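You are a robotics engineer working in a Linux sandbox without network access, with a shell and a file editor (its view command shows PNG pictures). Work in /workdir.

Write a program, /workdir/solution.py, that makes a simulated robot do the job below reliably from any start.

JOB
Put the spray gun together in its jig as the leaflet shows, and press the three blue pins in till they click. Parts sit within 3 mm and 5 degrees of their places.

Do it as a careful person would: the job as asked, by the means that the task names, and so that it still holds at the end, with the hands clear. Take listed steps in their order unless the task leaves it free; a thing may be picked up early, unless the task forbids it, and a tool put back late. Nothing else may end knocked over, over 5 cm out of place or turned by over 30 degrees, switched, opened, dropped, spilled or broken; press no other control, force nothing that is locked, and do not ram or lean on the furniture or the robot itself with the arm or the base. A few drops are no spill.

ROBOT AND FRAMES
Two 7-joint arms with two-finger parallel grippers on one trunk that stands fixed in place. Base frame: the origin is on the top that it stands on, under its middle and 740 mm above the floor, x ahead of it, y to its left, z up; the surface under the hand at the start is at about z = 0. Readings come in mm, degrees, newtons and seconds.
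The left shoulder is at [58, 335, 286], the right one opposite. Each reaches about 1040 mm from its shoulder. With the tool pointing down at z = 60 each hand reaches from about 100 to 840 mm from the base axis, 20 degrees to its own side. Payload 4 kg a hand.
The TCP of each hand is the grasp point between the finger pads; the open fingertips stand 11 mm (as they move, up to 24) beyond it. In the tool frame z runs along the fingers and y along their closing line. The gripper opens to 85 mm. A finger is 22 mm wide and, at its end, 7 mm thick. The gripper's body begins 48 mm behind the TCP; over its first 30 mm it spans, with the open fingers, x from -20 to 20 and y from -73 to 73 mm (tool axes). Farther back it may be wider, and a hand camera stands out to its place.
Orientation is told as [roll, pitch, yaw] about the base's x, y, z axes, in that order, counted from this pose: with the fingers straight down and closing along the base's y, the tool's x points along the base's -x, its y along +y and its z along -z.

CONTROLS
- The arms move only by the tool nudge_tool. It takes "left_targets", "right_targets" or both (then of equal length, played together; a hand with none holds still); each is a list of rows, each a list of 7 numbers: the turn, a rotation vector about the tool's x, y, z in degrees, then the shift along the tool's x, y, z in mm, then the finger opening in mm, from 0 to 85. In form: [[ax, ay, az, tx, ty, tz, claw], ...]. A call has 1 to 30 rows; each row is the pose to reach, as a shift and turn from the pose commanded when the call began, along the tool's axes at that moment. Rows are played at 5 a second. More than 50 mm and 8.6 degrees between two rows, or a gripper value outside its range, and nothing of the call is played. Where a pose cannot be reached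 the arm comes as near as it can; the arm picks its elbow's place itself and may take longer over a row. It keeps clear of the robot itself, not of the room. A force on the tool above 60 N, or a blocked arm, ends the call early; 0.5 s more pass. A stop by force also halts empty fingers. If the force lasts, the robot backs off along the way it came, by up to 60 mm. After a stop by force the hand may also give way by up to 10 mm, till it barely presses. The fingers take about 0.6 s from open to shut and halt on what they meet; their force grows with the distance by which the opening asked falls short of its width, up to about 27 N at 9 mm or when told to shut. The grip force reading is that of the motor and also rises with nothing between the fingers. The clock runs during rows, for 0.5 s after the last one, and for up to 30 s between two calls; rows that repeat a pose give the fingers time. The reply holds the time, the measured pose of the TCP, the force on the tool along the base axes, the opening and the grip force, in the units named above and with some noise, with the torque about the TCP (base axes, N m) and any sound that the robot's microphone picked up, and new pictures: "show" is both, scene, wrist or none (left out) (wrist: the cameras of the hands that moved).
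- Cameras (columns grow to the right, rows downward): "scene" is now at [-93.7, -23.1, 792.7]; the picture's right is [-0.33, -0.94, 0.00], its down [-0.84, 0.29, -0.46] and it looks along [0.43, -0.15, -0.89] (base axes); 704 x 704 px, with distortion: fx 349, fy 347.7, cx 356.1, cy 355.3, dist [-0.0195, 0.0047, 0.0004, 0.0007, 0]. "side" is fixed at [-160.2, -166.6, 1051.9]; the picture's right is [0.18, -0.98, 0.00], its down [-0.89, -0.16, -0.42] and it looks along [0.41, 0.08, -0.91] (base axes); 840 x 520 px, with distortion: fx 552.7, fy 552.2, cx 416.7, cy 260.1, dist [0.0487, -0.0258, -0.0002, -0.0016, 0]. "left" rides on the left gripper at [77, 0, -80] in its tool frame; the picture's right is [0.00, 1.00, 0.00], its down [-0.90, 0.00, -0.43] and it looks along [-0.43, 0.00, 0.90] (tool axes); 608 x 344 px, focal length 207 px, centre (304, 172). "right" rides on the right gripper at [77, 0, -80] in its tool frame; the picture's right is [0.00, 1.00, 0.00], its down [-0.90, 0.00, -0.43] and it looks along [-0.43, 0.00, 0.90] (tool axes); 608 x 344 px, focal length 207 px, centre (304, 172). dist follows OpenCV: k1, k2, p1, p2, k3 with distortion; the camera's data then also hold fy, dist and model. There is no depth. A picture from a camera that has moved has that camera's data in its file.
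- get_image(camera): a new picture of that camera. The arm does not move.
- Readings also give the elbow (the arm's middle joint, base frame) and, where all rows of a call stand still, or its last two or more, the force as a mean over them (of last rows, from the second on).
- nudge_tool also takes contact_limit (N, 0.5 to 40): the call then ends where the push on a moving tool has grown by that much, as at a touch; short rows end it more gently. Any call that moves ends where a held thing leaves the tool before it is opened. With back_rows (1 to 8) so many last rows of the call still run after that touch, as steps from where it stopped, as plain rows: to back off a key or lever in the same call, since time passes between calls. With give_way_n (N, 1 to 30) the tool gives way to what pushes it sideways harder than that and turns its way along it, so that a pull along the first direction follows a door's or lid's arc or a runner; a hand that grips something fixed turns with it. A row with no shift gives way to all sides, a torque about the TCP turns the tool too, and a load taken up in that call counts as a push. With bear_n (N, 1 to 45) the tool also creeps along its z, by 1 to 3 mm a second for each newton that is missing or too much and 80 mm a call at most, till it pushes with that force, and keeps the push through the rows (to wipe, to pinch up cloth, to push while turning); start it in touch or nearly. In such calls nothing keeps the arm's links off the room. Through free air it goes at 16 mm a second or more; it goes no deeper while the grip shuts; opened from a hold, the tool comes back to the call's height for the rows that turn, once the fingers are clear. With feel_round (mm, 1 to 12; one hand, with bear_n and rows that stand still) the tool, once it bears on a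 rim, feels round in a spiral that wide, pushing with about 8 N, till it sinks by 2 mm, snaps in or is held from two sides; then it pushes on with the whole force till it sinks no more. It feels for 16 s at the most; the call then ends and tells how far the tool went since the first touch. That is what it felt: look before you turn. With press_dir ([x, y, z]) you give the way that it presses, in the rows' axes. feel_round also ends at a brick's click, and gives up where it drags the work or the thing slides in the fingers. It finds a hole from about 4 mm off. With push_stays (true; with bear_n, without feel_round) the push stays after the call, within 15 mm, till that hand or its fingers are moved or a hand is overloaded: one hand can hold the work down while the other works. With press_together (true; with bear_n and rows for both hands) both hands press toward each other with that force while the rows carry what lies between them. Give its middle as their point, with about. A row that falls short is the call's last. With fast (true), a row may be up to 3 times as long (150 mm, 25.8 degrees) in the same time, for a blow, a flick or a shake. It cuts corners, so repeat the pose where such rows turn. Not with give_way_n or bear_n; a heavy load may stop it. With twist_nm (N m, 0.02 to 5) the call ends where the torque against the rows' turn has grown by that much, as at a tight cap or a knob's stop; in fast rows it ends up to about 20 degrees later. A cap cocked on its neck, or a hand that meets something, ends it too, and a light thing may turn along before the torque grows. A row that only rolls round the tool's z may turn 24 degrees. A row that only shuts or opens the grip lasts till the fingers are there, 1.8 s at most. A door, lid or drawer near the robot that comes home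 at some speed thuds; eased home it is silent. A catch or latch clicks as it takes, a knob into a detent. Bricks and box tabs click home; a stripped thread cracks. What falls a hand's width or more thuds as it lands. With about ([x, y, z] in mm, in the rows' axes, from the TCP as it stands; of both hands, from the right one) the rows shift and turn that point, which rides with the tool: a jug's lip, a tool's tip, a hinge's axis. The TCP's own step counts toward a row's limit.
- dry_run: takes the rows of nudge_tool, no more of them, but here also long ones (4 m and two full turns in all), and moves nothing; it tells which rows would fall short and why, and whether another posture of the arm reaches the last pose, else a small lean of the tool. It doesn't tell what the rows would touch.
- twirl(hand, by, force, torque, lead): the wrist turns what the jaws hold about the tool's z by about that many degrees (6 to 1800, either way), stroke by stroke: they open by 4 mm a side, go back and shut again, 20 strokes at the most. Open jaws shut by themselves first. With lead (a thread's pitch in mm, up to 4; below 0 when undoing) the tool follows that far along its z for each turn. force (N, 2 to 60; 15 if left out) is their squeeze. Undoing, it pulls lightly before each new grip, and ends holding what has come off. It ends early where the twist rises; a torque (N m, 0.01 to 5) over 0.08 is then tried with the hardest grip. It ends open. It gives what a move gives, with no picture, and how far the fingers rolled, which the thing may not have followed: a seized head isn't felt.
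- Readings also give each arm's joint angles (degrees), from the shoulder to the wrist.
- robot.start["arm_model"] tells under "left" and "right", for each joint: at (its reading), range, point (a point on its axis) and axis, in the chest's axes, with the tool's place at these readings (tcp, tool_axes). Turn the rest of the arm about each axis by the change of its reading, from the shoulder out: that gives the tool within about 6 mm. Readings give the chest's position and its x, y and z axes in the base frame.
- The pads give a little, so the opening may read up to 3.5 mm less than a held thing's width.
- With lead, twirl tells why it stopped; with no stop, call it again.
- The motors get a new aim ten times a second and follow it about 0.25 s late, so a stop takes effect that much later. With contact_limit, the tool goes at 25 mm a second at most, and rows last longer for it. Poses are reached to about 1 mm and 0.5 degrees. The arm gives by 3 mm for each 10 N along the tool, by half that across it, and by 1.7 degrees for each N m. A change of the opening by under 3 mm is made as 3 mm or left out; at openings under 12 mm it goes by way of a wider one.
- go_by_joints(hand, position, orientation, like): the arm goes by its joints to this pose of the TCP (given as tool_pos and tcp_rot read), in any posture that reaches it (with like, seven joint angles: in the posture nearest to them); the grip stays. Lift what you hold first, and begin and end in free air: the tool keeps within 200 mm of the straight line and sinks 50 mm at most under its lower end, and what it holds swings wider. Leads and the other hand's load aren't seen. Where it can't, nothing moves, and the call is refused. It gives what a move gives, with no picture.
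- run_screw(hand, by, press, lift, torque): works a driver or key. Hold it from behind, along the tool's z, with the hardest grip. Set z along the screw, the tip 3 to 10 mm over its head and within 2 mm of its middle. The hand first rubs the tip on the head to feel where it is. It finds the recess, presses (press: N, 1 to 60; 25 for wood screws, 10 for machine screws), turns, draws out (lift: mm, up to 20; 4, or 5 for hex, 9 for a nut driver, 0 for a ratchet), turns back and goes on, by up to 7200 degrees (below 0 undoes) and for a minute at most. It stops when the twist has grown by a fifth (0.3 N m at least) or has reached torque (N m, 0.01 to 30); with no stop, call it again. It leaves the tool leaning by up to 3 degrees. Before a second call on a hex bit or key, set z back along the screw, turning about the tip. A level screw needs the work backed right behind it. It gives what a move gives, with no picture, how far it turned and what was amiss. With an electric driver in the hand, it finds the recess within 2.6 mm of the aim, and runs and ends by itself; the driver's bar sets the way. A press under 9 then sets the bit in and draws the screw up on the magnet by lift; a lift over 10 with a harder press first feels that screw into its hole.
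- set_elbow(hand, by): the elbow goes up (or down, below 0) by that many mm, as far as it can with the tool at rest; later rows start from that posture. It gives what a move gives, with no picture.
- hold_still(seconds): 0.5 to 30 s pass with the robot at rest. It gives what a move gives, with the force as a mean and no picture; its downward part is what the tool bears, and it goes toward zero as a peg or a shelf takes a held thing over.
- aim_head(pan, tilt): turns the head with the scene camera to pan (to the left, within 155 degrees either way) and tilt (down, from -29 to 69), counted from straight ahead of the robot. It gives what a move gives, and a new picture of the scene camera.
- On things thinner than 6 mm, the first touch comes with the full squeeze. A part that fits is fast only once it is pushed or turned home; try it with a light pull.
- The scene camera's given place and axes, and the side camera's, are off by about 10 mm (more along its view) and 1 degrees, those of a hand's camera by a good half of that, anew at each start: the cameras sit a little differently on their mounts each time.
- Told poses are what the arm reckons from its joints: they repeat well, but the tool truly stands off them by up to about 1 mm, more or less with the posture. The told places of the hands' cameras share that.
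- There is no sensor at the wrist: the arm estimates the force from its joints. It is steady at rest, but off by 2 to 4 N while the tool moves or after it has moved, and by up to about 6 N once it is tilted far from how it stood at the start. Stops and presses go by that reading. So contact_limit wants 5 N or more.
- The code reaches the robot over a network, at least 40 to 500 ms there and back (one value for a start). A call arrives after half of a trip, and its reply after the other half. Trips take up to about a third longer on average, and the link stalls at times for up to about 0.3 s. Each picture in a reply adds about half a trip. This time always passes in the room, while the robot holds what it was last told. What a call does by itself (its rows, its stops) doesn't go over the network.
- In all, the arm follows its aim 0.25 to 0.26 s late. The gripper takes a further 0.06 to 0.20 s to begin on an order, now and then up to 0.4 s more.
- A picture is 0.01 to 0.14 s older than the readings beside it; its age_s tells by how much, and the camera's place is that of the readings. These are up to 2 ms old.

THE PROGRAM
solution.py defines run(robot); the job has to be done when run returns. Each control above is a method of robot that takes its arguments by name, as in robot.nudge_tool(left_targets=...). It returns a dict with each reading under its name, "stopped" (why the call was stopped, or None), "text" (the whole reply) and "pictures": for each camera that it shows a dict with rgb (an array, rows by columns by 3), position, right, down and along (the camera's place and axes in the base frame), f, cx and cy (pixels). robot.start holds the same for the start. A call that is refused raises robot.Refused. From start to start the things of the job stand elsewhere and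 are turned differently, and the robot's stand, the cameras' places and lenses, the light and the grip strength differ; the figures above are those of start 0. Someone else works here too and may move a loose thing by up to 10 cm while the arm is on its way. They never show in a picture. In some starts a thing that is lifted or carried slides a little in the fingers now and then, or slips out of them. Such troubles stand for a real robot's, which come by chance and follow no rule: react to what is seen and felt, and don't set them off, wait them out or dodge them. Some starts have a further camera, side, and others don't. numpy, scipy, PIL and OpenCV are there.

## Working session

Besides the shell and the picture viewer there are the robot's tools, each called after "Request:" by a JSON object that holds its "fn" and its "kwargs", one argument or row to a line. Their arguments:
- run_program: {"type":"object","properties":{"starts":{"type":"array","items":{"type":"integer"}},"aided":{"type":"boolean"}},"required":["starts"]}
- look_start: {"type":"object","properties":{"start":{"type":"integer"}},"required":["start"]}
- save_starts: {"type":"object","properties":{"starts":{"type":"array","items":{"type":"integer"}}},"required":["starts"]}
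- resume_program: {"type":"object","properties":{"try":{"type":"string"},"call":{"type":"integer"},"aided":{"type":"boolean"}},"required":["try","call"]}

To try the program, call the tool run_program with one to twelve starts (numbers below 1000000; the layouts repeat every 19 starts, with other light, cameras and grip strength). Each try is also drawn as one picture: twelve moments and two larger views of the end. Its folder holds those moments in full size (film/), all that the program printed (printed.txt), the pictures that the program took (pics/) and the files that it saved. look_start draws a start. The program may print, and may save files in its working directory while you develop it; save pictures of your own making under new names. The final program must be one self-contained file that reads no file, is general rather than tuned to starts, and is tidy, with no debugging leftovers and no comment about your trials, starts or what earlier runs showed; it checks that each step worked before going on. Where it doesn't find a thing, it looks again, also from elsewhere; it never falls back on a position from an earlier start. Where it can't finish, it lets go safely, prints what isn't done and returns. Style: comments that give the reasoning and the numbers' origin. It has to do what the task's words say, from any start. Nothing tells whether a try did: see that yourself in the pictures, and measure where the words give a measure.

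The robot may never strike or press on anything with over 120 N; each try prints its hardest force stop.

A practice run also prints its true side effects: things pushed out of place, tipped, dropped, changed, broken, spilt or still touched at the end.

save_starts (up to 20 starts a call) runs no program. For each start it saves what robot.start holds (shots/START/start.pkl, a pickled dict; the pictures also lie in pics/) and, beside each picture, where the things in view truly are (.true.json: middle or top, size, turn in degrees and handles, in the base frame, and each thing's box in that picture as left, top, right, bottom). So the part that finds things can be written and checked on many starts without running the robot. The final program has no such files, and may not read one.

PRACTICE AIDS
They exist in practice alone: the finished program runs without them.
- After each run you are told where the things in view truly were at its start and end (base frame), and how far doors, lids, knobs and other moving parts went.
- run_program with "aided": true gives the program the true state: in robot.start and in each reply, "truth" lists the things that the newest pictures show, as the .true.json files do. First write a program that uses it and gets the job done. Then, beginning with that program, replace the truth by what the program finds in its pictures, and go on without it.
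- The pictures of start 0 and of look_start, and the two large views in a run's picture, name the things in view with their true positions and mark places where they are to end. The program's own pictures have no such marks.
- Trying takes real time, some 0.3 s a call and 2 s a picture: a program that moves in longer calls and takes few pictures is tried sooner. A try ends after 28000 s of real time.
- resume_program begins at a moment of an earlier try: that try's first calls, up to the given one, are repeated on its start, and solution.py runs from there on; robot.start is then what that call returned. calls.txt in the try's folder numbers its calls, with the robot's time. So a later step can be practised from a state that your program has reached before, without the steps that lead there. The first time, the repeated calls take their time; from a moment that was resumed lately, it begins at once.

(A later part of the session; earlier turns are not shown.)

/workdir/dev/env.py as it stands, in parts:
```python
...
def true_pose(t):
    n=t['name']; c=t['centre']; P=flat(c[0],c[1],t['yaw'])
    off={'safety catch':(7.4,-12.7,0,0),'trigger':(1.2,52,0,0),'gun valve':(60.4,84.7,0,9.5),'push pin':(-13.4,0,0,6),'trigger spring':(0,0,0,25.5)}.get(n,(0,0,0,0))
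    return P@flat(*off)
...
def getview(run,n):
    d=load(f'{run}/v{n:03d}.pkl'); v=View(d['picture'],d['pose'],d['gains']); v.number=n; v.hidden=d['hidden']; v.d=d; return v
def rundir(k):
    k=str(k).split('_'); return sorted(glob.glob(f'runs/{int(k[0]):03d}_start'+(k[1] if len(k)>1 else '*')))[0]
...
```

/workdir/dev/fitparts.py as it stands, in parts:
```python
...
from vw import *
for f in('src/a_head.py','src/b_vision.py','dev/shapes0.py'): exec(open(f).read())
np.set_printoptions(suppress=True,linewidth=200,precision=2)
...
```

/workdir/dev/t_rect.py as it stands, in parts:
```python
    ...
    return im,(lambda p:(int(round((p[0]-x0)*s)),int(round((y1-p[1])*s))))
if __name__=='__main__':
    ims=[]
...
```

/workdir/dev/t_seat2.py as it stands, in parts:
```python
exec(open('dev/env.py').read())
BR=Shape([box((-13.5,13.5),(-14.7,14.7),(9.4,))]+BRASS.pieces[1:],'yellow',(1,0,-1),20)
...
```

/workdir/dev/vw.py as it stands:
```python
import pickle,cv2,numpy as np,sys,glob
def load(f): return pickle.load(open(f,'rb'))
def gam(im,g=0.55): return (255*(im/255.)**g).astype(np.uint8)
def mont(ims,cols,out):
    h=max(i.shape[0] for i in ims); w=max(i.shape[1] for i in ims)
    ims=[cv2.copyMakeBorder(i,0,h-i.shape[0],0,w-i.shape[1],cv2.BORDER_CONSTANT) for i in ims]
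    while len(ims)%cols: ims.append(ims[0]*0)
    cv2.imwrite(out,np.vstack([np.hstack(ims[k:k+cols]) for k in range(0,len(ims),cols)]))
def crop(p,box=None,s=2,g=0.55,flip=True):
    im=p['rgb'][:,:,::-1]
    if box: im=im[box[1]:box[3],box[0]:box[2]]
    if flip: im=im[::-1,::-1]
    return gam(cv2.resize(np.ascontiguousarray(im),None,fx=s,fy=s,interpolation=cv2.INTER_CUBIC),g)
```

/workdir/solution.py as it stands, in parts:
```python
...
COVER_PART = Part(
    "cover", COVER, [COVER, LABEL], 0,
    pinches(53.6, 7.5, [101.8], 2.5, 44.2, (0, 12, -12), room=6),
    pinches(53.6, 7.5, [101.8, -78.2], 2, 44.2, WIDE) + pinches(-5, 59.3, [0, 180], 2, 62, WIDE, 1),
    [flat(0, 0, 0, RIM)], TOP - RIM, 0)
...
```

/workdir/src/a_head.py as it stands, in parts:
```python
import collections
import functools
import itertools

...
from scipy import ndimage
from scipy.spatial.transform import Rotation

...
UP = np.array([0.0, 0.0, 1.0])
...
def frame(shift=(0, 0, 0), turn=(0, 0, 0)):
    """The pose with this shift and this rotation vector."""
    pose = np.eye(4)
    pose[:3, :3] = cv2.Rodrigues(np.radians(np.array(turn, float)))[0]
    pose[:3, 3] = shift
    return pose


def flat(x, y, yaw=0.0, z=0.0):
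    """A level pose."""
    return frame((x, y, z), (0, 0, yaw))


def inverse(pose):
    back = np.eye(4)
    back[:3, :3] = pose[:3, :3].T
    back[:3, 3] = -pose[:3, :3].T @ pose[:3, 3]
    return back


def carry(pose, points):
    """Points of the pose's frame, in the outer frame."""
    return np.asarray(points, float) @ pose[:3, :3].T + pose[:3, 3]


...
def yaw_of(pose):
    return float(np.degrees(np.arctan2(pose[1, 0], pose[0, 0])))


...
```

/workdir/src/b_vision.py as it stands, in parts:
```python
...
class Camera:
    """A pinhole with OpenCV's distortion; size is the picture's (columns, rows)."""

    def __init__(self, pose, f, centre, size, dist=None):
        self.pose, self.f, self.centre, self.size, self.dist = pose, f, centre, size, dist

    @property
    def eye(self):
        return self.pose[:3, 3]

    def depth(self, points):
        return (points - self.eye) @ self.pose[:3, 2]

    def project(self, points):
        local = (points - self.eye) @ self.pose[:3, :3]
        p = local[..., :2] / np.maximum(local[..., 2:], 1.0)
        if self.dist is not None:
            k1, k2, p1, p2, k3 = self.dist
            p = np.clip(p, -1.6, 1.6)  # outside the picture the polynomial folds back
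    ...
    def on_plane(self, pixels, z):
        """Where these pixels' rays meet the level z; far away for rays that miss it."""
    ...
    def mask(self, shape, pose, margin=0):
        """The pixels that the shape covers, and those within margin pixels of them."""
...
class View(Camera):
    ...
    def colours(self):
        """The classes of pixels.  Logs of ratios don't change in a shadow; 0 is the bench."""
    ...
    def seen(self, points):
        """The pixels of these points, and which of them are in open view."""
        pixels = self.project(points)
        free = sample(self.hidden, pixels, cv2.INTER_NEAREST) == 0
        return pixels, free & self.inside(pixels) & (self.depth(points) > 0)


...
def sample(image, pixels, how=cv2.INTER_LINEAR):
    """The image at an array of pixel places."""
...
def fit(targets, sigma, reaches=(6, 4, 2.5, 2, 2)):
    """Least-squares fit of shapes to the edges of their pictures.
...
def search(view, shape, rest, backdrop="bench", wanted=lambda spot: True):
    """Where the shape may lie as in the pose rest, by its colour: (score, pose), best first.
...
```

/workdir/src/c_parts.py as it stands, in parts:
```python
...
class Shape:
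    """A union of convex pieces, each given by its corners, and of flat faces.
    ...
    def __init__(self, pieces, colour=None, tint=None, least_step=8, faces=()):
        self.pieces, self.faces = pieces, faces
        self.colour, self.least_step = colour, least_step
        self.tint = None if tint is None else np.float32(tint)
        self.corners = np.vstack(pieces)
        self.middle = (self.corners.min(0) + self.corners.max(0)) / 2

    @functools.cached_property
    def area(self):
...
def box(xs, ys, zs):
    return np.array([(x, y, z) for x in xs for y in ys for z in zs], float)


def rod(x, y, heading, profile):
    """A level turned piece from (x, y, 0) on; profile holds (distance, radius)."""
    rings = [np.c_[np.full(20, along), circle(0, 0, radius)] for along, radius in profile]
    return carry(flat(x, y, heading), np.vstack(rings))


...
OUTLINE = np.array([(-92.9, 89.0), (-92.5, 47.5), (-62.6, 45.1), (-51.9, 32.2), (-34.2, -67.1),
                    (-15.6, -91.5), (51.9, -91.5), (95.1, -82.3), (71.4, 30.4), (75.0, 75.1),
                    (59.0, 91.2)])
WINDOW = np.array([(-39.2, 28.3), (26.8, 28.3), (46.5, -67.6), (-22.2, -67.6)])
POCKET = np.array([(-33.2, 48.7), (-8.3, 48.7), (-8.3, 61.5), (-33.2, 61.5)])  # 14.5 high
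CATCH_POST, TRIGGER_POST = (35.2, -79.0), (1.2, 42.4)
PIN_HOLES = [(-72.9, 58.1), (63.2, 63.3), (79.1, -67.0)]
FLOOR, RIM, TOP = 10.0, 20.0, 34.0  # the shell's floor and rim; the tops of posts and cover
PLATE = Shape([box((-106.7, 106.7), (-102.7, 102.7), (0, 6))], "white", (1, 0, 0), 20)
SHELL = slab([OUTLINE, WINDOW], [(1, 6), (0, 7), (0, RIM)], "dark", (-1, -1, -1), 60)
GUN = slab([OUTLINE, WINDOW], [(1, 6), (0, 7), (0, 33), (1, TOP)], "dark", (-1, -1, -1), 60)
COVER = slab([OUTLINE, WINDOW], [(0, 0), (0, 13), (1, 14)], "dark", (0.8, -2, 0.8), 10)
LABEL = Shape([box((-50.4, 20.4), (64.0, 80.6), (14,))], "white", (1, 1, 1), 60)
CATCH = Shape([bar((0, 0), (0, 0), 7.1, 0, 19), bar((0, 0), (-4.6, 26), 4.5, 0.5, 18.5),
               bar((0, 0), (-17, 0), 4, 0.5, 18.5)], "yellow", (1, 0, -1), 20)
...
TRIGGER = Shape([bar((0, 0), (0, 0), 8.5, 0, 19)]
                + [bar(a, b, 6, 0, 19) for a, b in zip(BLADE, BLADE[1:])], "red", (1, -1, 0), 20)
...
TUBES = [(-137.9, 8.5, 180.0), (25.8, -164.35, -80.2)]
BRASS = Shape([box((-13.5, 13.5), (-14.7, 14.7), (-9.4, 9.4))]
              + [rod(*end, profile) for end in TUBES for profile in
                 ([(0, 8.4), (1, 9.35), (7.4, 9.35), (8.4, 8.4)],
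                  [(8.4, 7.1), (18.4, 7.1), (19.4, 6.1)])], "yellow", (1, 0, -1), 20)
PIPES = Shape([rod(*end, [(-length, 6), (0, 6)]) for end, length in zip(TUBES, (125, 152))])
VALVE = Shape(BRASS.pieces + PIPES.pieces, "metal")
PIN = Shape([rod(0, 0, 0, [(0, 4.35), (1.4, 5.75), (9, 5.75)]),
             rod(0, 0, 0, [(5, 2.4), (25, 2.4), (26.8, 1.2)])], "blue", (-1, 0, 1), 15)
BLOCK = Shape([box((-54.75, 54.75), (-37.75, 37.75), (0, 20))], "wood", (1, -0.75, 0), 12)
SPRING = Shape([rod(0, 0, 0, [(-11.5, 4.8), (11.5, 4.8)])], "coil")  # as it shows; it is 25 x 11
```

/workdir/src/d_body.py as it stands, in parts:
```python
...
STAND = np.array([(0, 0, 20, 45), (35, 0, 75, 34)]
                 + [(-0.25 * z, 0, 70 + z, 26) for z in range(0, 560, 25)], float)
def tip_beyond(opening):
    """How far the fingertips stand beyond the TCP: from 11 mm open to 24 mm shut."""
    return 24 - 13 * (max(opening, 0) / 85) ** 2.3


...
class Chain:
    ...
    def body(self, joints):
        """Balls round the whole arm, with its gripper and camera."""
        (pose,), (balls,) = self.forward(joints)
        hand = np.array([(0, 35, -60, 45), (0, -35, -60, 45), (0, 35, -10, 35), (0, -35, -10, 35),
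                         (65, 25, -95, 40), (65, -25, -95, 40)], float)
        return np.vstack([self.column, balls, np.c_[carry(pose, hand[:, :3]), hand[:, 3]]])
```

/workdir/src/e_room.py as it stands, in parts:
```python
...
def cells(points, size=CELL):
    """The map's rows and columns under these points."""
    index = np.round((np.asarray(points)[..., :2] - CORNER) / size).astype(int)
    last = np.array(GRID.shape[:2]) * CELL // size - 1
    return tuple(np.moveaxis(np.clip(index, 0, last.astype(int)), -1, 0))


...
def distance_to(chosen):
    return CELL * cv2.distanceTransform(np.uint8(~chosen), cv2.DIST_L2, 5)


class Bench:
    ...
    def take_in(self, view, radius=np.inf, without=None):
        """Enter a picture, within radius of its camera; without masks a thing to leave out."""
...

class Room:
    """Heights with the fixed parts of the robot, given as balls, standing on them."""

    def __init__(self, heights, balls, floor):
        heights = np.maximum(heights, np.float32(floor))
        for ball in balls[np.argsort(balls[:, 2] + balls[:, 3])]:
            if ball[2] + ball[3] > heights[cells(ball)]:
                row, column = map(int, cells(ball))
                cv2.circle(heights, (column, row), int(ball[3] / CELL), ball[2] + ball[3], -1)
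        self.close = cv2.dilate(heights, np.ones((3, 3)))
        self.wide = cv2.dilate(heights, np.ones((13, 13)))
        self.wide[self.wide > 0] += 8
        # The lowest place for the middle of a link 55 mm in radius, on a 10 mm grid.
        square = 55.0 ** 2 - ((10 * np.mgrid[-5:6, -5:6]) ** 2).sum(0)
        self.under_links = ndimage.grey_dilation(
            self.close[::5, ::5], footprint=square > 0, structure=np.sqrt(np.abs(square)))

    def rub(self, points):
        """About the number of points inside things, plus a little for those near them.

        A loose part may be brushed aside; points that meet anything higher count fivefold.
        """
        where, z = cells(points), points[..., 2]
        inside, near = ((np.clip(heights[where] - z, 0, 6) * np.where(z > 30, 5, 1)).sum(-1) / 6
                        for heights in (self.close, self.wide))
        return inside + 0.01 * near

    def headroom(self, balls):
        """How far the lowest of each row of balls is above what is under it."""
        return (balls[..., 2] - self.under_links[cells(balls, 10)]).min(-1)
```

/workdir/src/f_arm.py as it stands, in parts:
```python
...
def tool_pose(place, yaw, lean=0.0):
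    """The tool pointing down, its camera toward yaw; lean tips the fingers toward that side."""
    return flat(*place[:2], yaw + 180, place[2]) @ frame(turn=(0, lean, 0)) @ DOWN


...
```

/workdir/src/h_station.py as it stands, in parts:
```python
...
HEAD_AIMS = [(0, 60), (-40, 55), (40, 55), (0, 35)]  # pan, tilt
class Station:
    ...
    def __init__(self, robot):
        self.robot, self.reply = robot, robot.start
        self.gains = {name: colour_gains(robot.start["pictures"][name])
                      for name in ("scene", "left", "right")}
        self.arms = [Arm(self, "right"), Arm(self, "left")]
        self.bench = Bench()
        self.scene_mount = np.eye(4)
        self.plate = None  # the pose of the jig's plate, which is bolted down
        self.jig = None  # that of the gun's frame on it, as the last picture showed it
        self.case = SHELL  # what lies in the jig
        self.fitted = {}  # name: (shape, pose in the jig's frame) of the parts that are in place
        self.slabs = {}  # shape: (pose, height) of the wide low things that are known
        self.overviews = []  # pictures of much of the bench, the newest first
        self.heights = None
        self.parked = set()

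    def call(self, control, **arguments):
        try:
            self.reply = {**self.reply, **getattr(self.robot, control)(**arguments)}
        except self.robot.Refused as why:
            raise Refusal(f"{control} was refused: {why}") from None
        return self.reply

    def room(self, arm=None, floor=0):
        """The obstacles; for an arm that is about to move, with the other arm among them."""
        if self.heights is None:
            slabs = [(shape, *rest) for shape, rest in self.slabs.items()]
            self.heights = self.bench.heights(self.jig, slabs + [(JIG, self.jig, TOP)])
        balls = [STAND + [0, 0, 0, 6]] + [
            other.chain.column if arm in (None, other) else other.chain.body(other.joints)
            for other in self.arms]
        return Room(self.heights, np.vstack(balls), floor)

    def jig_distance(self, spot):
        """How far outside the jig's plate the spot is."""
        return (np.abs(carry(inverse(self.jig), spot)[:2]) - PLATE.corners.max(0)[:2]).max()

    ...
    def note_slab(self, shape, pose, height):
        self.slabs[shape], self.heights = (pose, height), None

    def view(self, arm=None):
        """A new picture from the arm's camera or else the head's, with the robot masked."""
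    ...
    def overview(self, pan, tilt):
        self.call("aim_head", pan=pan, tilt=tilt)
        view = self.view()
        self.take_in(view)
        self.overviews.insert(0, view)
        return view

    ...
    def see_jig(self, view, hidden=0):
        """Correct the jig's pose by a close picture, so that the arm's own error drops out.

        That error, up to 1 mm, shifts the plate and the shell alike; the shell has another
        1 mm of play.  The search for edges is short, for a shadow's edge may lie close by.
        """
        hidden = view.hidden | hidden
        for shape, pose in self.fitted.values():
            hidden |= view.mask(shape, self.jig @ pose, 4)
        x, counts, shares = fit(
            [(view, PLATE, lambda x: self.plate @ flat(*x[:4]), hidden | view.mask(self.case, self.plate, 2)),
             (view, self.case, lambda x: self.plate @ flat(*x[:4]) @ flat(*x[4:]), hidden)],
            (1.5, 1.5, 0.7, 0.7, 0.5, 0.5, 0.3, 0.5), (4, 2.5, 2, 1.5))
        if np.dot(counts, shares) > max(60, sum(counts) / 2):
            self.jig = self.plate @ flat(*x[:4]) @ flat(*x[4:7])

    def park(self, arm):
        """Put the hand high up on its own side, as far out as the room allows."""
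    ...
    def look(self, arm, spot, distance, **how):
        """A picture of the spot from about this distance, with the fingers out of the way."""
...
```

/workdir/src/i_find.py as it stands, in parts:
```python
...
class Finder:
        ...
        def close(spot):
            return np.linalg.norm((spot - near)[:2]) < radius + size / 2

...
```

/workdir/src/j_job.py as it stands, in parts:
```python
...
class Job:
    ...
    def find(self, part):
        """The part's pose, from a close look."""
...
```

View /workdir/tmp/a.png

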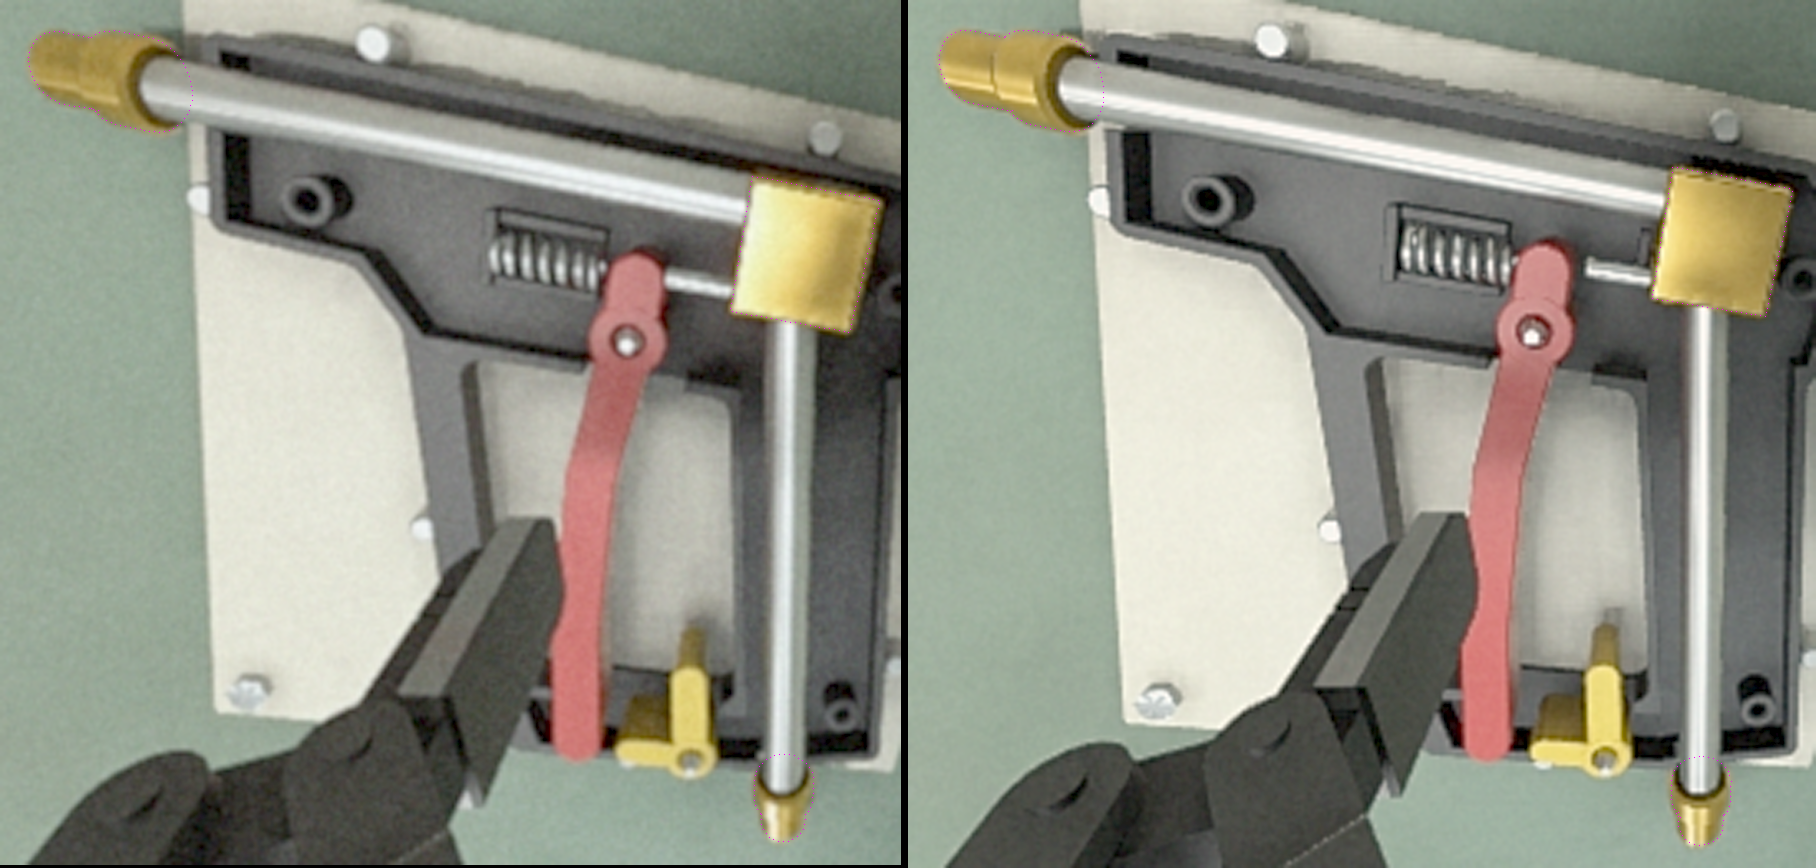

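```bash
cd /workdir && cat > dev/t_up.py <<'E'
exec(open('dev/env.py').read())
ims=[]
def crop(v,p,h=26,s=6,cls=None):
    c=v.project(p).astype(int); lo=np.clip(c-h,0,v.size-2*h); w=np.s_[lo[1]:lo[1]+2*h,lo[0]:lo[0]+2*h]
    im=gam(cv2.resize(np.uint8(np.clip(v.rgb[w][...,::-1],0,255)),None,fx=s,fy=s,interpolation=cv2.INTER_CUBIC),.7)
    if cls:
        cs,_=cv2.findContours(cv2.resize(np.uint8(v.colours[cls][w]),None,fx=s,fy=s,interpolation=cv2.INTER_NEAREST),cv2.RETR_LIST,cv2.CHAIN_APPROX_SIMPLE); cv2.drawContours(im,cs,-1,(255,0,255),1)
    cv2.putText(im,str(v.number),(4,16),0,.5,(0,0,255),1); return im
if __name__=='__main__':
    run=rundir('10_3'); L=[]
    for f in sorted(glob.glob(run+'/v*.pkl')):
        n=int(f[-7:-4])
        if n<83: continue
        v=getview(run,n); p=np.array([181,-20,13.])
        if v.seen(p[None])[1][0]: L.append((np.linalg.norm(v.eye-p),n))
    for d,n in sorted(L)[:6]: ims.append(crop(getview(run,n),np.array([181,-20,13.]),cls='coil')); print(n,round(d))
    for r in ('10_0','10_6'):
        run=rundir(r)
        for f in sorted(glob.glob(run+'/v*.pkl')):
            n=int(f[-7:-4]); d=load(f)
            if d['load'] is not None or d['tool'] is None: continue
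            for t in d['truth'] or []:
                if t['name']=='push pin' and t['centre'][2]>28 and t['tilt']<30: ims.append(crop(getview(run,n),np.array(t['centre'])+[0,0,5],cls='blue')); print(r,n,t['centre'],t['tilt'])
    mont(ims[:12],6,'tmp/a.png')
E
python3 dev/t_up.py
```

```text
91 266
138 271
106 361
115 826
165 826
95 826
10_0 170 [421.0, -125.0, 38.0] 8
10_0 173 [421.0, -125.0, 38.0] 8
10_6 183 [422.0, -25.0, 38.0] 5
10_6 187 [422.0, -25.0, 38.0] 5
10_6 229 [428.0, -162.0, 38.0] 0
10_6 231 [428.0, -162.0, 38.0] 0
```

View /workdir/tmp/a.png

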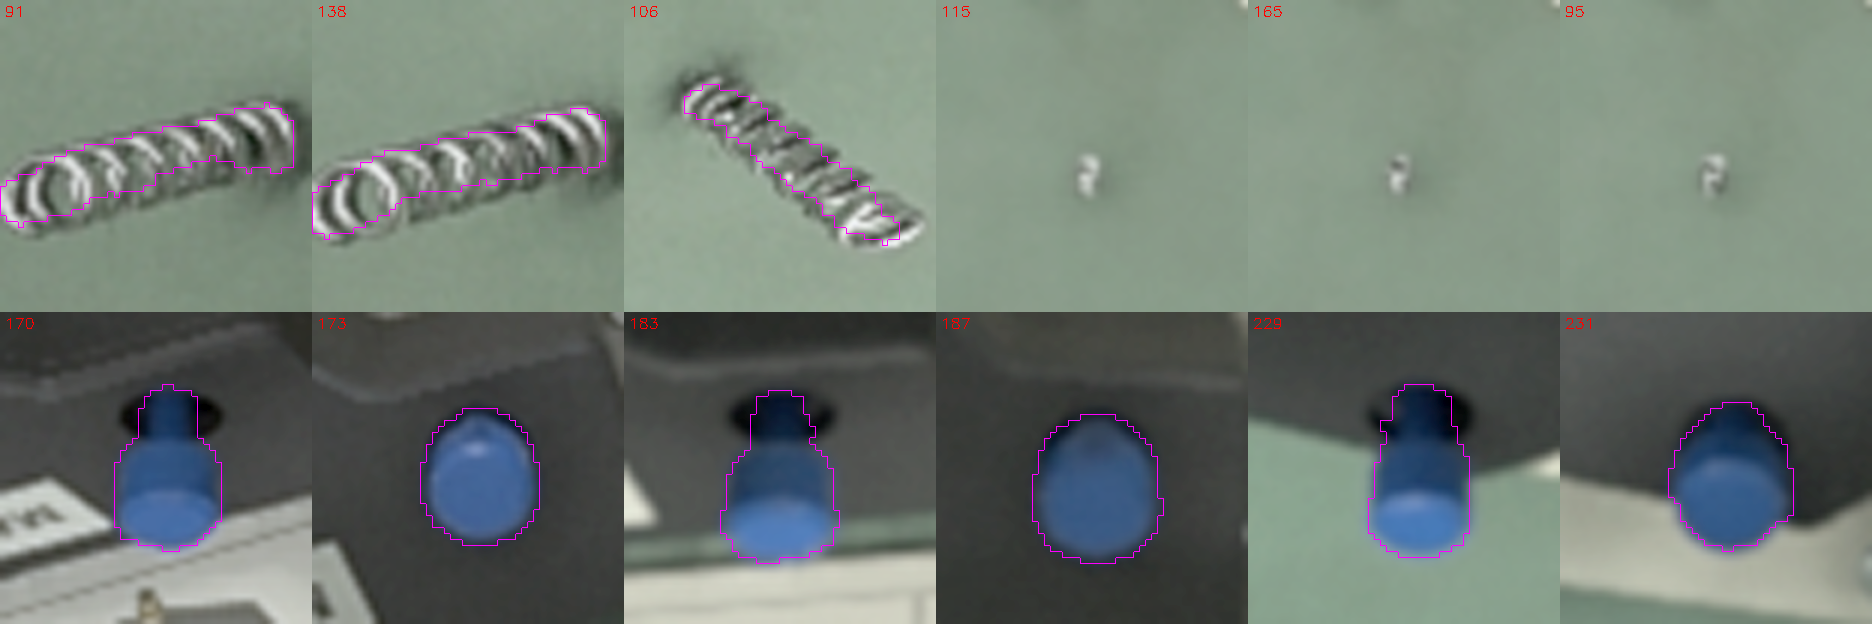

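```bash
cd /workdir && cat > dev/t_turns.py <<'E'
exec(open('dev/env.py').read())
def turns(view,pose,pitch):
    along=np.arange(-11.25,11.25,0.25)
    light=sample(view.rgb,view.project(carry(pose,box(along,(-1.5,0,1.5),(4.7,))).reshape(-1,3,3))).mean((1,2))
    light=light-np.polyval(np.polyfit(along,light,2),along)
    return abs(np.mean(light*np.exp(2j*np.pi*along/pitch)))*2**.5/light.std(),light.std()
T=[];Fa=[]
for run in sorted(glob.glob('runs/010_*')):
    seen=set()
    for f in sorted(glob.glob(run+'/f[0-9]*.pkl')):
        n,name,pose=load(f)[0]
        if name!='SPRING': continue
        v=getview(run,n); t=[t for t in v.d['truth'] if t['name']=='trigger spring']
        true=bool(t) and np.linalg.norm(np.array(t[0]['centre'])-pose[:3,3])<6
        r=[turns(v,pose,p)[0] for p in (3.5,3.65,3.8,3.95,4.1)]; (T if true else Fa).append(r+[turns(v,pose,3.8)[1]])
T=np.array(T);Fa=np.array(Fa); print(len(T),T.mean(0),T.min(0),np.sort(T[:,2])); print(len(Fa),Fa.max(0),np.sort(Fa[:,2])[-12:])
E
python3 dev/t_turns.py
```

```text
22 [ 0.64  0.83  0.86  0.77  0.6  29.12] [ 0.37  0.55  0.46  0.35  0.27 15.41] [0.46 0.57 0.83 0.85 0.86 0.86 0.86 0.88 0.89 0.89 0.9  0.9  0.9  0.91 0.91 0.91 0.91 0.92 0.93 0.94 0.96 0.96]
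48 [ 0.32  0.31  0.38  0.43  0.45 48.96] [0.25 0.25 0.25 0.26 0.26 0.27 0.29 0.3  0.3  0.33 0.33 0.38]
```

```bash
cd /workdir && cp -r src tmp/src_010 && python3 - <<'E'
import re
def sub(f,a,b,n=1):
    s=open(f).read(); assert s.count(a)>=1,(f,a); open(f,'w').write(s.replace(a,b) if n==0 else s.replace(a,b,n))
sub('src/a_head.py','from scipy.spatial.transform import Rotation','from scipy.spatial.distance import cdist\nfrom scipy.spatial.transform import Rotation')
s=open('src/e_room.py').read()
s=s[:s.index('class Room:')]+'''class Room:
    """Heights over the bench, and balls round the parts of the robot that stand still."""

    def __init__(self, heights, balls, floor):
        heights, self.balls = np.maximum(heights, np.float32(floor)), balls
        self.close = cv2.dilate(heights, np.ones((3, 3)))
        self.wide = cv2.dilate(heights, np.ones((13, 13)))
        self.wide[self.wide > 0] += 8
        # The lowest place for the middle of a link 55 mm in radius, on a 10 mm grid.
        square = 55.0 ** 2 - ((10 * np.mgrid[-5:6, -5:6]) ** 2).sum(0)
        self.under_links = ndimage.grey_dilation(
            self.close[::5, ::5], footprint=square > 0, structure=np.sqrt(np.abs(square)))

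    def off_robot(self, points):
        gaps = cdist(points[..., :3].reshape(-1, 3), self.balls[:, :3]) - self.balls[:, 3]
        return gaps.min(1).reshape(points.shape[:-1])

    def rub(self, points):
        """About the number of points inside things, plus a little for those near them.

        A loose part may be brushed aside; points that meet anything higher count fivefold.
        """
        where, z, off = cells(points), points[..., 2], self.off_robot(points)
        inside, near = ((np.clip(np.maximum(heights[where] - z, margin - off), 0, 6)
                         * np.where(z > 30, 5, 1)).sum(-1) / 6
                        for heights, margin in ((self.close, 4), (self.wide, 16)))
        return inside + 0.01 * near

    def headroom(self, balls):
        """The least clearance in each row of balls."""
        return np.minimum(balls[..., 2] - self.under_links[cells(balls, 10)],
                          self.off_robot(balls) - balls[..., 3] - 8).min(-1)
'''
open('src/e_room.py','w').write(s)

sub('src/c_parts.py','''BRASS = Shape([box((-13.5, 13.5), (-14.7, 14.7), (-9.4, 9.4))]
              + [rod(*end, profile) for end in TUBES for profile in
                 ([(0, 8.4), (1, 9.35), (7.4, 9.35), (8.4, 8.4)],
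                  [(8.4, 7.1), (18.4, 7.1), (19.4, 6.1)])], "yellow", (1, 0, -1), 20)
PIPES = Shape([rod(*end, [(-length, 6), (0, 6)]) for end, length in zip(TUBES, (125, 152))])
VALVE = Shape(BRASS.pieces + PIPES.pieces, "metal")
''','''NOZZLES = [rod(*end, profile) for end in TUBES for profile in
           ([(0, 8.4), (1, 9.35), (7.4, 9.35), (8.4, 8.4)], [(8.4, 7.1), (18.4, 7.1), (19.4, 6.1)])]
PIPES = Shape([rod(*end, [(-length, 6), (0, 6)]) for end, length in zip(TUBES, (125, 152))])
VALVE = Shape([box((-13.5, 13.5), (-14.7, 14.7), (-9.4, 9.4))] + NOZZLES + PIPES.pieces, "metal")
# Steel and the sides of the block mirror what is round them; these edges are the clean ones.
BRASS = Shape([box((-13.5, 13.5), (-14.7, 14.7), (9.4,))] + NOZZLES, "yellow", (1, 0, -1), 20)
''')
sub('src/c_parts.py','''BLOCK = Shape(''','''STUB = Shape([PIN.pieces[0], rod(0, 0, 0, [(5, 2.4), (18, 2.4)])], "blue")  # what shows over a hole
BLOCK = Shape(''')

sub('src/h_station.py','''        try:
            self.reply = {**self.reply, **getattr(self.robot, control)(**arguments)}
''','''        """Give an order.  A reply leaves out the readings that can't have changed."""
        try:
            self.reply = {**self.reply, "heard": None, **getattr(self.robot, control)(**arguments)}
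''')
sub('src/h_station.py','''    def room(self, arm=None, floor=0):
        """The obstacles; for an arm that is about to move, with the other arm among them."""
''','''    def room(self, arm, floor=0):
        """The obstacles for this arm; the other one counts unless it is yet to be parked."""
''')
sub('src/h_station.py','''        balls = [STAND + [0, 0, 0, 6]] + [
            other.chain.column if arm in (None, other) else other.chain.body(other.joints)
            for other in self.arms]
''','''        balls = [STAND + [0, 0, 0, 6]] + [
            other.chain.column if other is arm or self.parked == {arm} else other.chain.body(other.joints)
            for other in self.arms]
''')
sub('src/h_station.py','''        self.fitted = {}  # name: (shape, pose in the jig's frame) of the parts that are in place
''','''        self.fitted = {}  # part: its pose in the jig's frame, for the parts that are in place
''')
sub('src/h_station.py','''        hidden = view.hidden | hidden
        for shape, pose in self.fitted.values():
            hidden |= view.mask(shape, self.jig @ pose, 4)
''','''        hidden = view.hidden | hidden
        for part, place in self.fitted.items():
            if part is not COVER_PART:
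                hidden |= view.mask(part.shape, self.jig @ place, 4)
''')
sub('src/h_station.py','''        self.case = SHELL  # what lies in the jig
''','')
sub('src/h_station.py','''    def call(self, control''','''    @property
    def case(self):
        return GUN if COVER_PART in self.fitted else SHELL

    def call(self, control''')
E
cat > src/g_grips.py <<'E'


# ----------------------------------------------------------------------------
# How each part is held, and where it goes.
# ----------------------------------------------------------------------------


@dataclasses.dataclass(eq=False)
class Grip:
    pose: np.ndarray  # the tool's, in the part's frame
    width: float  # of the part between the pads
    opening: float  # with which the fingers come down
    cost: float


@dataclasses.dataclass(eq=False)
class Part:
    name: str
    shape: Shape
    edges: list  # the shapes that are fitted to pictures
    rests: list  # the poses in which it lies on the level z = 0, the usual one first
    grips: list  # these leave the fingers room in the shell
    ferry: list  # with these the part can only be moved to another spot on the bench
    places: list  # in the jig's frame; more than one where the part is round
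    engage: float  # how far above its place it first meets something
    play: float  # how far it may be off to the side and still go down
    drop: float = 0.0  # how far above its place it is let go


def pinches(x, y, headings, low, width, leans=(0,), cost=0.0, room=7):
    """Grips with the fingertips' middle at (x, y) and their lowest corner at z = low.

    The camera is toward the heading; the fingers come down with room mm to spare each side.
    """
    back = frame((0, 0, -tip_beyond(width)))
    return [Grip(tool_pose((x, y, low + 11 * abs(np.sin(np.radians(lean)))), heading, lean) @ back,
                 width, width + 2 * room, cost + abs(lean) / 8)
            for heading in headings for lean in leans]


def nips(x, heading, low, width, leans, cost=0.0, room=7):
    """Leaning grips of a round thing along x, with the pads' lower corners alone.

    The corners reach to z = low; where they cross the axis, their middle is at x.
    """
    grips = []
    for lean in leans:
        angle = np.radians(abs(lean))
        ahead = 11 * np.cos(angle) + min(-low / np.tan(2 * angle), 5) * -1
        grips += pinches(x + ahead * np.sign(lean) * np.cos(np.radians(heading)), 0, [heading],
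                         low, width, [lean], cost, room)
    return grips
E
python3 - <<'E'
import numpy as np
# geometry of the lower corner: which stretch of the axis (z=0) does the pad cover, for lean>0 (fingers point to +x)?
for lean,low in ((15,-4.5),(30,-4.5),(45,-4.5),(52,-4.5),(60,-4.5),(15,-2.3),(25,-2.3)):
    a=np.radians(lean); cx=-11*np.cos(a)  # lower corner relative to tip middle
    front=cx+(-low)/np.tan(a); back=cx-(-low)*np.tan(a)
    print(lean,low,'corner',round(cx,1),'covers',round(back,1),round(min(front,11*np.cos(a)),1), 'old pin_pinch tip x',round(7-4.5/np.tan(a)+11*np.cos(a),1))
E
```

```text
15 -4.5 corner -10.6 covers -11.8 6.2 old pin_pinch tip x 0.8
30 -4.5 corner -9.5 covers -12.1 -1.7 old pin_pinch tip x 8.7
45 -4.5 corner -7.8 covers -12.3 -3.3 old pin_pinch tip x 10.3
52 -4.5 corner -6.8 covers -12.5 -3.3 old pin_pinch tip x 10.3
60 -4.5 corner -5.5 covers -13.3 -2.9 old pin_pinch tip x 9.9
15 -2.3 corner -10.6 covers -11.2 -2.0 old pin_pinch tip x 0.8
25 -2.3 corner -10.0 covers -11.0 -5.0 old pin_pinch tip x 7.3
```

```bash
cd /workdir && python3 - <<'E'
s=open('src/g_grips.py').read()
s=s[:s.index('def nips(')]+'''def nips(x, headings, low, width, leans, room=7):
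    """Leaning grips of a round thing that lies along x, with the pads' lower corners alone.

    The stretch of its axis that these corners cover has its middle at x.
    """
    grips = []
    for heading, lean in itertools.product(headings, leans):
        angle = np.radians(abs(lean))
        ahead = (11 * np.cos(angle) + low / np.tan(2 * angle)) * np.sign(lean) * np.cos(np.radians(heading))
        grips += pinches(x + ahead, 0, [heading], low, width, [lean], room=room)
    return grips


def lying(height):
    return flat(0, 0, 0, height)


def on_end(height):
    """With x upward."""
    return frame((0, 0, height), (0, -90, 0))


WIDE = (0, 15, -15, 30, -30)
CATCH_PART = Part(
    "safety catch", CATCH, [CATCH], [lying(0)],
    pinches(-3.55, 20.2, [-80], 10.5, 9, (0, 10, -10), room=5),
    pinches(-3.7, 21, [-80, 100], 5, 9, WIDE, room=5),
    [flat(*CATCH_POST, 0, FLOOR)], engage=TOP - FLOOR, play=0.7)
TRIGGER_PART = Part(
    "trigger", TRIGGER, [TRIGGER], [lying(0)],
    pinches(-3.2, -30, [84], 4, 12, (0, 15, -15), room=6)
    + pinches(-3.5, -50, [92.3], 4, 12, (0, 15, -15), 2, room=6),
    [grip for x, y, heading in ((-2.7, -25, 84), (-3.5, -52, 92.3), (-2.6, -70, 92.3), (-0.3, -96, 97.4))
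     for grip in pinches(x, y, [heading, heading + 180], 4, 12, WIDE, abs(y + 52) / 20, room=5)],
    [flat(*TRIGGER_POST, 0, FLOOR)], engage=TOP - FLOOR, play=0.7)
SPRING_PART = Part(
    "spring", SPRING, [SPRING], [lying(5.5), on_end(12.5)],
    pinches(0, 0, [0, 180], -2.3, 11, room=4),
    pinches(0, 0, [0, 180], -2.3, 11, room=4) + nips(0, [0, 180], -2.8, 11, WIDE[1:], room=4)
    + nips(7.5, [0], -3.5, 11, [-30]),  # the last one lays it down if it stands on end
    [flat(-19.8, 55, yaw, RIM) for yaw in (0, 180)], engage=15, play=0.9, drop=0.8)
VALVE_PART = Part(
    "valve", VALVE, [BRASS], [lying(9.5)],
    pinches(5.1, -44.5, [99.8], -3, 12, room=4),
    pinches(5.1, -44.5, [99.8, -80.2], -7, 12, WIDE),
    [flat(39, 67.3, 0, RIM)], engage=12, play=0.7, drop=0.5)
COVER_PART = Part(
    "cover", COVER, [COVER, LABEL], [lying(0)],
    pinches(53.6, 7.5, [101.8], 2.5, 44.2, (0, 12, -12), room=6),
    pinches(53.6, 7.5, [101.8, -78.2], 2, 44.2, WIDE) + pinches(-5, 59.3, [0, 180], 2, 62, WIDE, 1),
    [flat(0, 0, 0, RIM)], engage=TOP - RIM, play=0.7)
# A pin is taken by its head from behind, so that a quarter turn about the pads stands it up
# with its shaft free.  It is let go with its tip 10 mm under the cover's top.
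PIN_PARTS = [Part(
    f"pin {number}", PIN, [PIN], [lying(5.75), on_end(0)],
    [dataclasses.replace(grip, cost=cost) for grip, cost in zip(nips(2, [0], -4.5, 11.5, (60, 52)), (0, 2))],
    pinches(4.5, 0, [0, 180], -4, 11.5) + nips(4.5, [0, 180], -4.5, 11.5, WIDE[1:])
    + nips(24, [0], -4.5, 4.8, [-30]),
    [flat(*hole, yaw, TOP + 26.8 - 10) @ frame(turn=(0, 90, 0)) for yaw in range(0, 360, 20)],
    engage=10, play=1.3) for number, hole in enumerate(PIN_HOLES, 1)]
PARTS = [CATCH_PART, TRIGGER_PART, SPRING_PART, VALVE_PART, COVER_PART] + PIN_PARTS
'''
open('src/g_grips.py','w').write(s)
s=open('src/a_head.py').read().replace('import collections\n','import collections\nimport dataclasses\n'); open('src/a_head.py','w').write(s)
E
cat > src/i_find.py <<'E'


# ----------------------------------------------------------------------------
# Finding a part.
# ----------------------------------------------------------------------------

SURE = 0.45  # a true fit has over half of its outline on edges, a false one under a quarter
# How far a fit may stray (x, y, z and the turns about them), if the part lies flat and if not.
LEVEL, ASKEW = (4, 4, 0.2, 0.05, 0.05, 6), (4, 4, 5, 4, 4, 6)
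TIPPED = 11.0  # a pin lies level on its head, or by this much tipped onto its point


def about(point, shift, turn):
    """The motion that turns about the point and then shifts."""
    return frame(np.add(point, shift), turn) @ frame(np.negative(point))


def stands(pose):
    """Whether a round part, whose axis is x, is upright."""
    return abs(pose[2, 0]) > 0.7


def fit_part(part, view, place, sigma, hidden=0):
    """The part's fitted pose, and the share of its outline that lies on edges."""
    hidden = view.hidden | hidden
    if part is VALVE_PART:
        hidden |= view.mask(PIPES, place(np.zeros(len(sigma))), 1)
    x, counts, shares = fit([(view, shape, place, hidden) for shape in part.edges], sigma,
                            (10,) * (part is VALVE_PART) + (7, 5, 3, 2, 2))
    return place(x), np.dot(counts, shares) / max(sum(counts), 20)


def fit_near(part, view, pose, sigma, hidden=0):
    middle = carry(pose, part.shape.middle)
    return fit_part(part, view, lambda x: about(middle, x[:3], x[3:]) @ pose, sigma, hidden)


def fit_blob(view, shape, pose, hidden=0):
    """For a thing with no clean edge: match the middle and the long axis of its colour.

    Returns the pose, and how well the two patches then cover each other.
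    """
    def moments(mask):
        points = view.on_plane(np.argwhere(mask)[:, ::-1], middle[2])
        (xx, xy), (_, yy) = np.cov(points[:, :2].T)
        return points.mean(0), np.degrees(np.arctan2(2 * xy, xx - yy)) / 2

    shown, middle = 1 - (view.hidden | hidden), carry(pose, shape.middle)
    for _ in range(4):
        own = view.mask(shape, pose) * shown
        blob = view.colours[shape.colour] * view.mask(shape, pose, 5) * shown
        if min(own.sum(), blob.sum()) < 20:
            return pose, 0.0
        (spot, heading), (true_spot, true_heading) = moments(own), moments(blob)
        turn = 0 if stands(pose) else (true_heading - heading + 90) % 180 - 90
        pose = about(spot, true_spot - spot, turn * UP) @ pose
    own = view.mask(shape, pose) * shown
    return pose, (own * blob).sum() / np.maximum(own, blob).sum()


def coiled(view, pose):
    """How much of the light's change along a lying spring has the pitch of its turns (0 to 1)."""
    along = np.arange(-11.25, 11.25, 0.25)
    light = sample(view.rgb, view.project(carry(pose, box(along, (0,), (4.7,))))).mean(1)
    light = light - np.polyval(np.polyfit(along, light, 2), along)
    return abs(np.mean(light * np.exp(2j * np.pi * along / 3.75))) * np.sqrt(2) / (light.std() + 1)


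def fit_pin(part, view, pose):
    """Fit a lying pin with its tilt, which shows in its length when it is seen from behind."""
    edge = np.array([9, 0, -5.75])  # of the head; it tips about this

    def tipped(shift, yaw, tilt):
        return frame(carry(pose, edge) + shift, (yaw_of(pose) + yaw) * UP) @ frame(turn=(0, tilt, 0)) @ frame(-edge)

    seen, share = fit_part(part, view, lambda x: tipped(x[:3], x[3], TIPPED / 2 + x[4]), (4, 4, 0.2, 6, 8))
    tilt = np.degrees(np.arcsin(-seen[2, 0]))
    if not -4 < tilt < TIPPED + 4:  # it leans on something
        return seen, share
    return fit_part(part, view, lambda x: tipped(x[:3], x[3], TIPPED * (tilt > TIPPED / 2)), (4, 4, 0.2, 6))


def locate(part, view, pose):
    """The pose of a part that rests at about this one, and how well it fits the picture."""
    if part is SPRING_PART:
        pose, share = fit_blob(view, SPRING, pose)
        return pose, share if stands(pose) else min(share, coiled(view, pose))
    if part.shape is PIN and not stands(pose):
        return fit_pin(part, view, pose)
    level = fit_near(part, view, pose, LEVEL)
    if level[1] > 0.75 or part.shape.size < 100:  # a small thing's tilt doesn't show
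        return level
    askew = fit_near(part, view, pose, ASKEW)
    return askew if askew[1] > level[1] + 0.1 else level


class Finder:
    """Searches the pictures for parts, and takes more pictures where it has to."""

    def __init__(self, station):
        self.station = station

    def ground(self, spot):
        """The height of what a small thing at this spot would lie on."""
        def within(corners, pose):
            local = carry(inverse(pose), spot)[:2]
            return cv2.pointPolygonTest(np.float32(corners[:, :2]), local.tolist(), False) >= 0

        station = self.station
        if within(OUTLINE, station.jig) and not within(WINDOW, station.jig):
            return TOP if station.case is GUN else 14.5 if within(POCKET, station.jig) else FLOOR
        for shape, (pose, height) in [(PLATE, (station.jig, 6)), *station.slabs.items()]:
            if within(cv2.convexHull(np.float32(shape.corners[:, :2]))[:, 0], pose):
                return height
        return 0

    def sightings(self, part, views):
        """Rough poses of the part on the bench, the likeliest first.

        The spring is a mere speck from afar, so the block that it is kept on stands for it.
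        """
        shape, rest = (BLOCK, np.eye(4)) if part is SPRING_PART else (part.shape, part.rests[0])
        finds = [find for view in views for find in search(view, shape, rest)]
        for score, pose in sorted(finds, key=lambda find: -find[0])[:4]:
            if score > 0.33 and self.station.jig_distance(carry(pose, shape.middle)) > 0:
                if shape is BLOCK:
                    self.station.note_slab(BLOCK, pose, 20)
                    pose = pose @ lying(20) @ part.rests[0]
                yield pose

    def forget(self, part, pose):
        """The part has been taken from this pose, so the old pictures no longer count there."""
        for view in self.station.overviews:
            margin = 2 + int(12 * view.f[0] / np.linalg.norm(view.eye - pose[:3, 3]))  # 12 mm
            view.hidden |= view.mask(part.shape, pose, margin)

    def spot(self, part, view, near, radius):
        """The part's pose in a close picture, or None if it isn't within radius of near."""
        station, long = self.station, part.shape.size > 100
        pins = [(station.jig @ place)[:3, 3] for done, place in station.fitted.items() if done.shape is PIN]

        def close(spot):
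            return (np.linalg.norm((spot - near)[:2]) < radius + part.shape.size / 2
                    and all(np.linalg.norm((spot - pin)[:2]) > 14 for pin in pins))

        def bears(level, spot):
            """A long part lies on the bench or across the jig, a small one on what is under it."""
            if long:
                return level == 0 or (level in (FLOOR, RIM, TOP)
                                      and station.jig_distance(spot) < part.shape.size / 3)
            return level == self.ground(spot)

        if part is SPRING_PART:
            for score, pose in search(view, BLOCK, np.eye(4), None, close)[:1]:
                if score > 0.5:
                    station.note_slab(BLOCK, pose, 20)
        finds = []
        for rest, level in itertools.product(part.rests, (0, 6, FLOOR, 14.5, RIM, TOP)):
            def wanted(spot):
                return close(spot) and bears(level, spot)

            # A thing on end is a mere dot from above: it counts only on the open bench.
            backdrop = "bench" if stands(rest) else None
            for score, pose in search(view, part.shape, lying(level) @ rest, backdrop, wanted)[:3]:
                middle = carry(pose, part.shape.middle)
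                if score > 0.3 and wanted(middle):
                    pose, share = locate(part, view, pose)
                    if share > SURE:
                        doubt = np.linalg.norm(middle - near) / 200 + 0.15 * stands(rest) + level / 200 * long
                        finds.append((score + share - doubt, pose))
        if not finds:
            return None
        pose = max(finds, key=lambda find: find[0])[1]
        station.take_in(view, radius=1.2 * view.eye[2], without=view.mask(part.shape, pose, 3))
        return pose

    def guesses(self, part, last):
        """Poses near which the part may be, in the order in which they are worth a look."""
        station = self.station

        def at(spot):
            return frame((spot - part.shape.middle) * [1, 1, 0]) @ part.rests[0]

        if last is not None:
            yield last
        yield from self.sightings(part, station.overviews)
        for arm in station.arms:
            if arm not in station.parked:
                station.park(arm)
        for pan, tilt in HEAD_AIMS[:3]:
            yield from self.sightings(part, [station.overview(pan, tilt)])
        yield at(station.jig[:3, 3])
        # At last the hands look over all of the bench, from the jig outward.
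        spots = box(np.arange(50, 900, 190), np.arange(-700, 701, 200), (0,))
        for spot in sorted(spots, key=station.jig_distance):
            if distance_to(station.bench.bare)[cells(spot)] < 120:
                yield at(spot)
E
python3 - <<'E'
s=open('/workdir/src/c_parts.py').read()
s=s.replace('''        self.middle = (self.corners.min(0) + self.corners.max(0)) / 2
''','''        self.middle = (self.corners.min(0) + self.corners.max(0)) / 2
        self.size = np.ptp(self.corners, axis=0).max()
''')
open('/workdir/src/c_parts.py','w').write(s)
E
```

```text
(no output)
```

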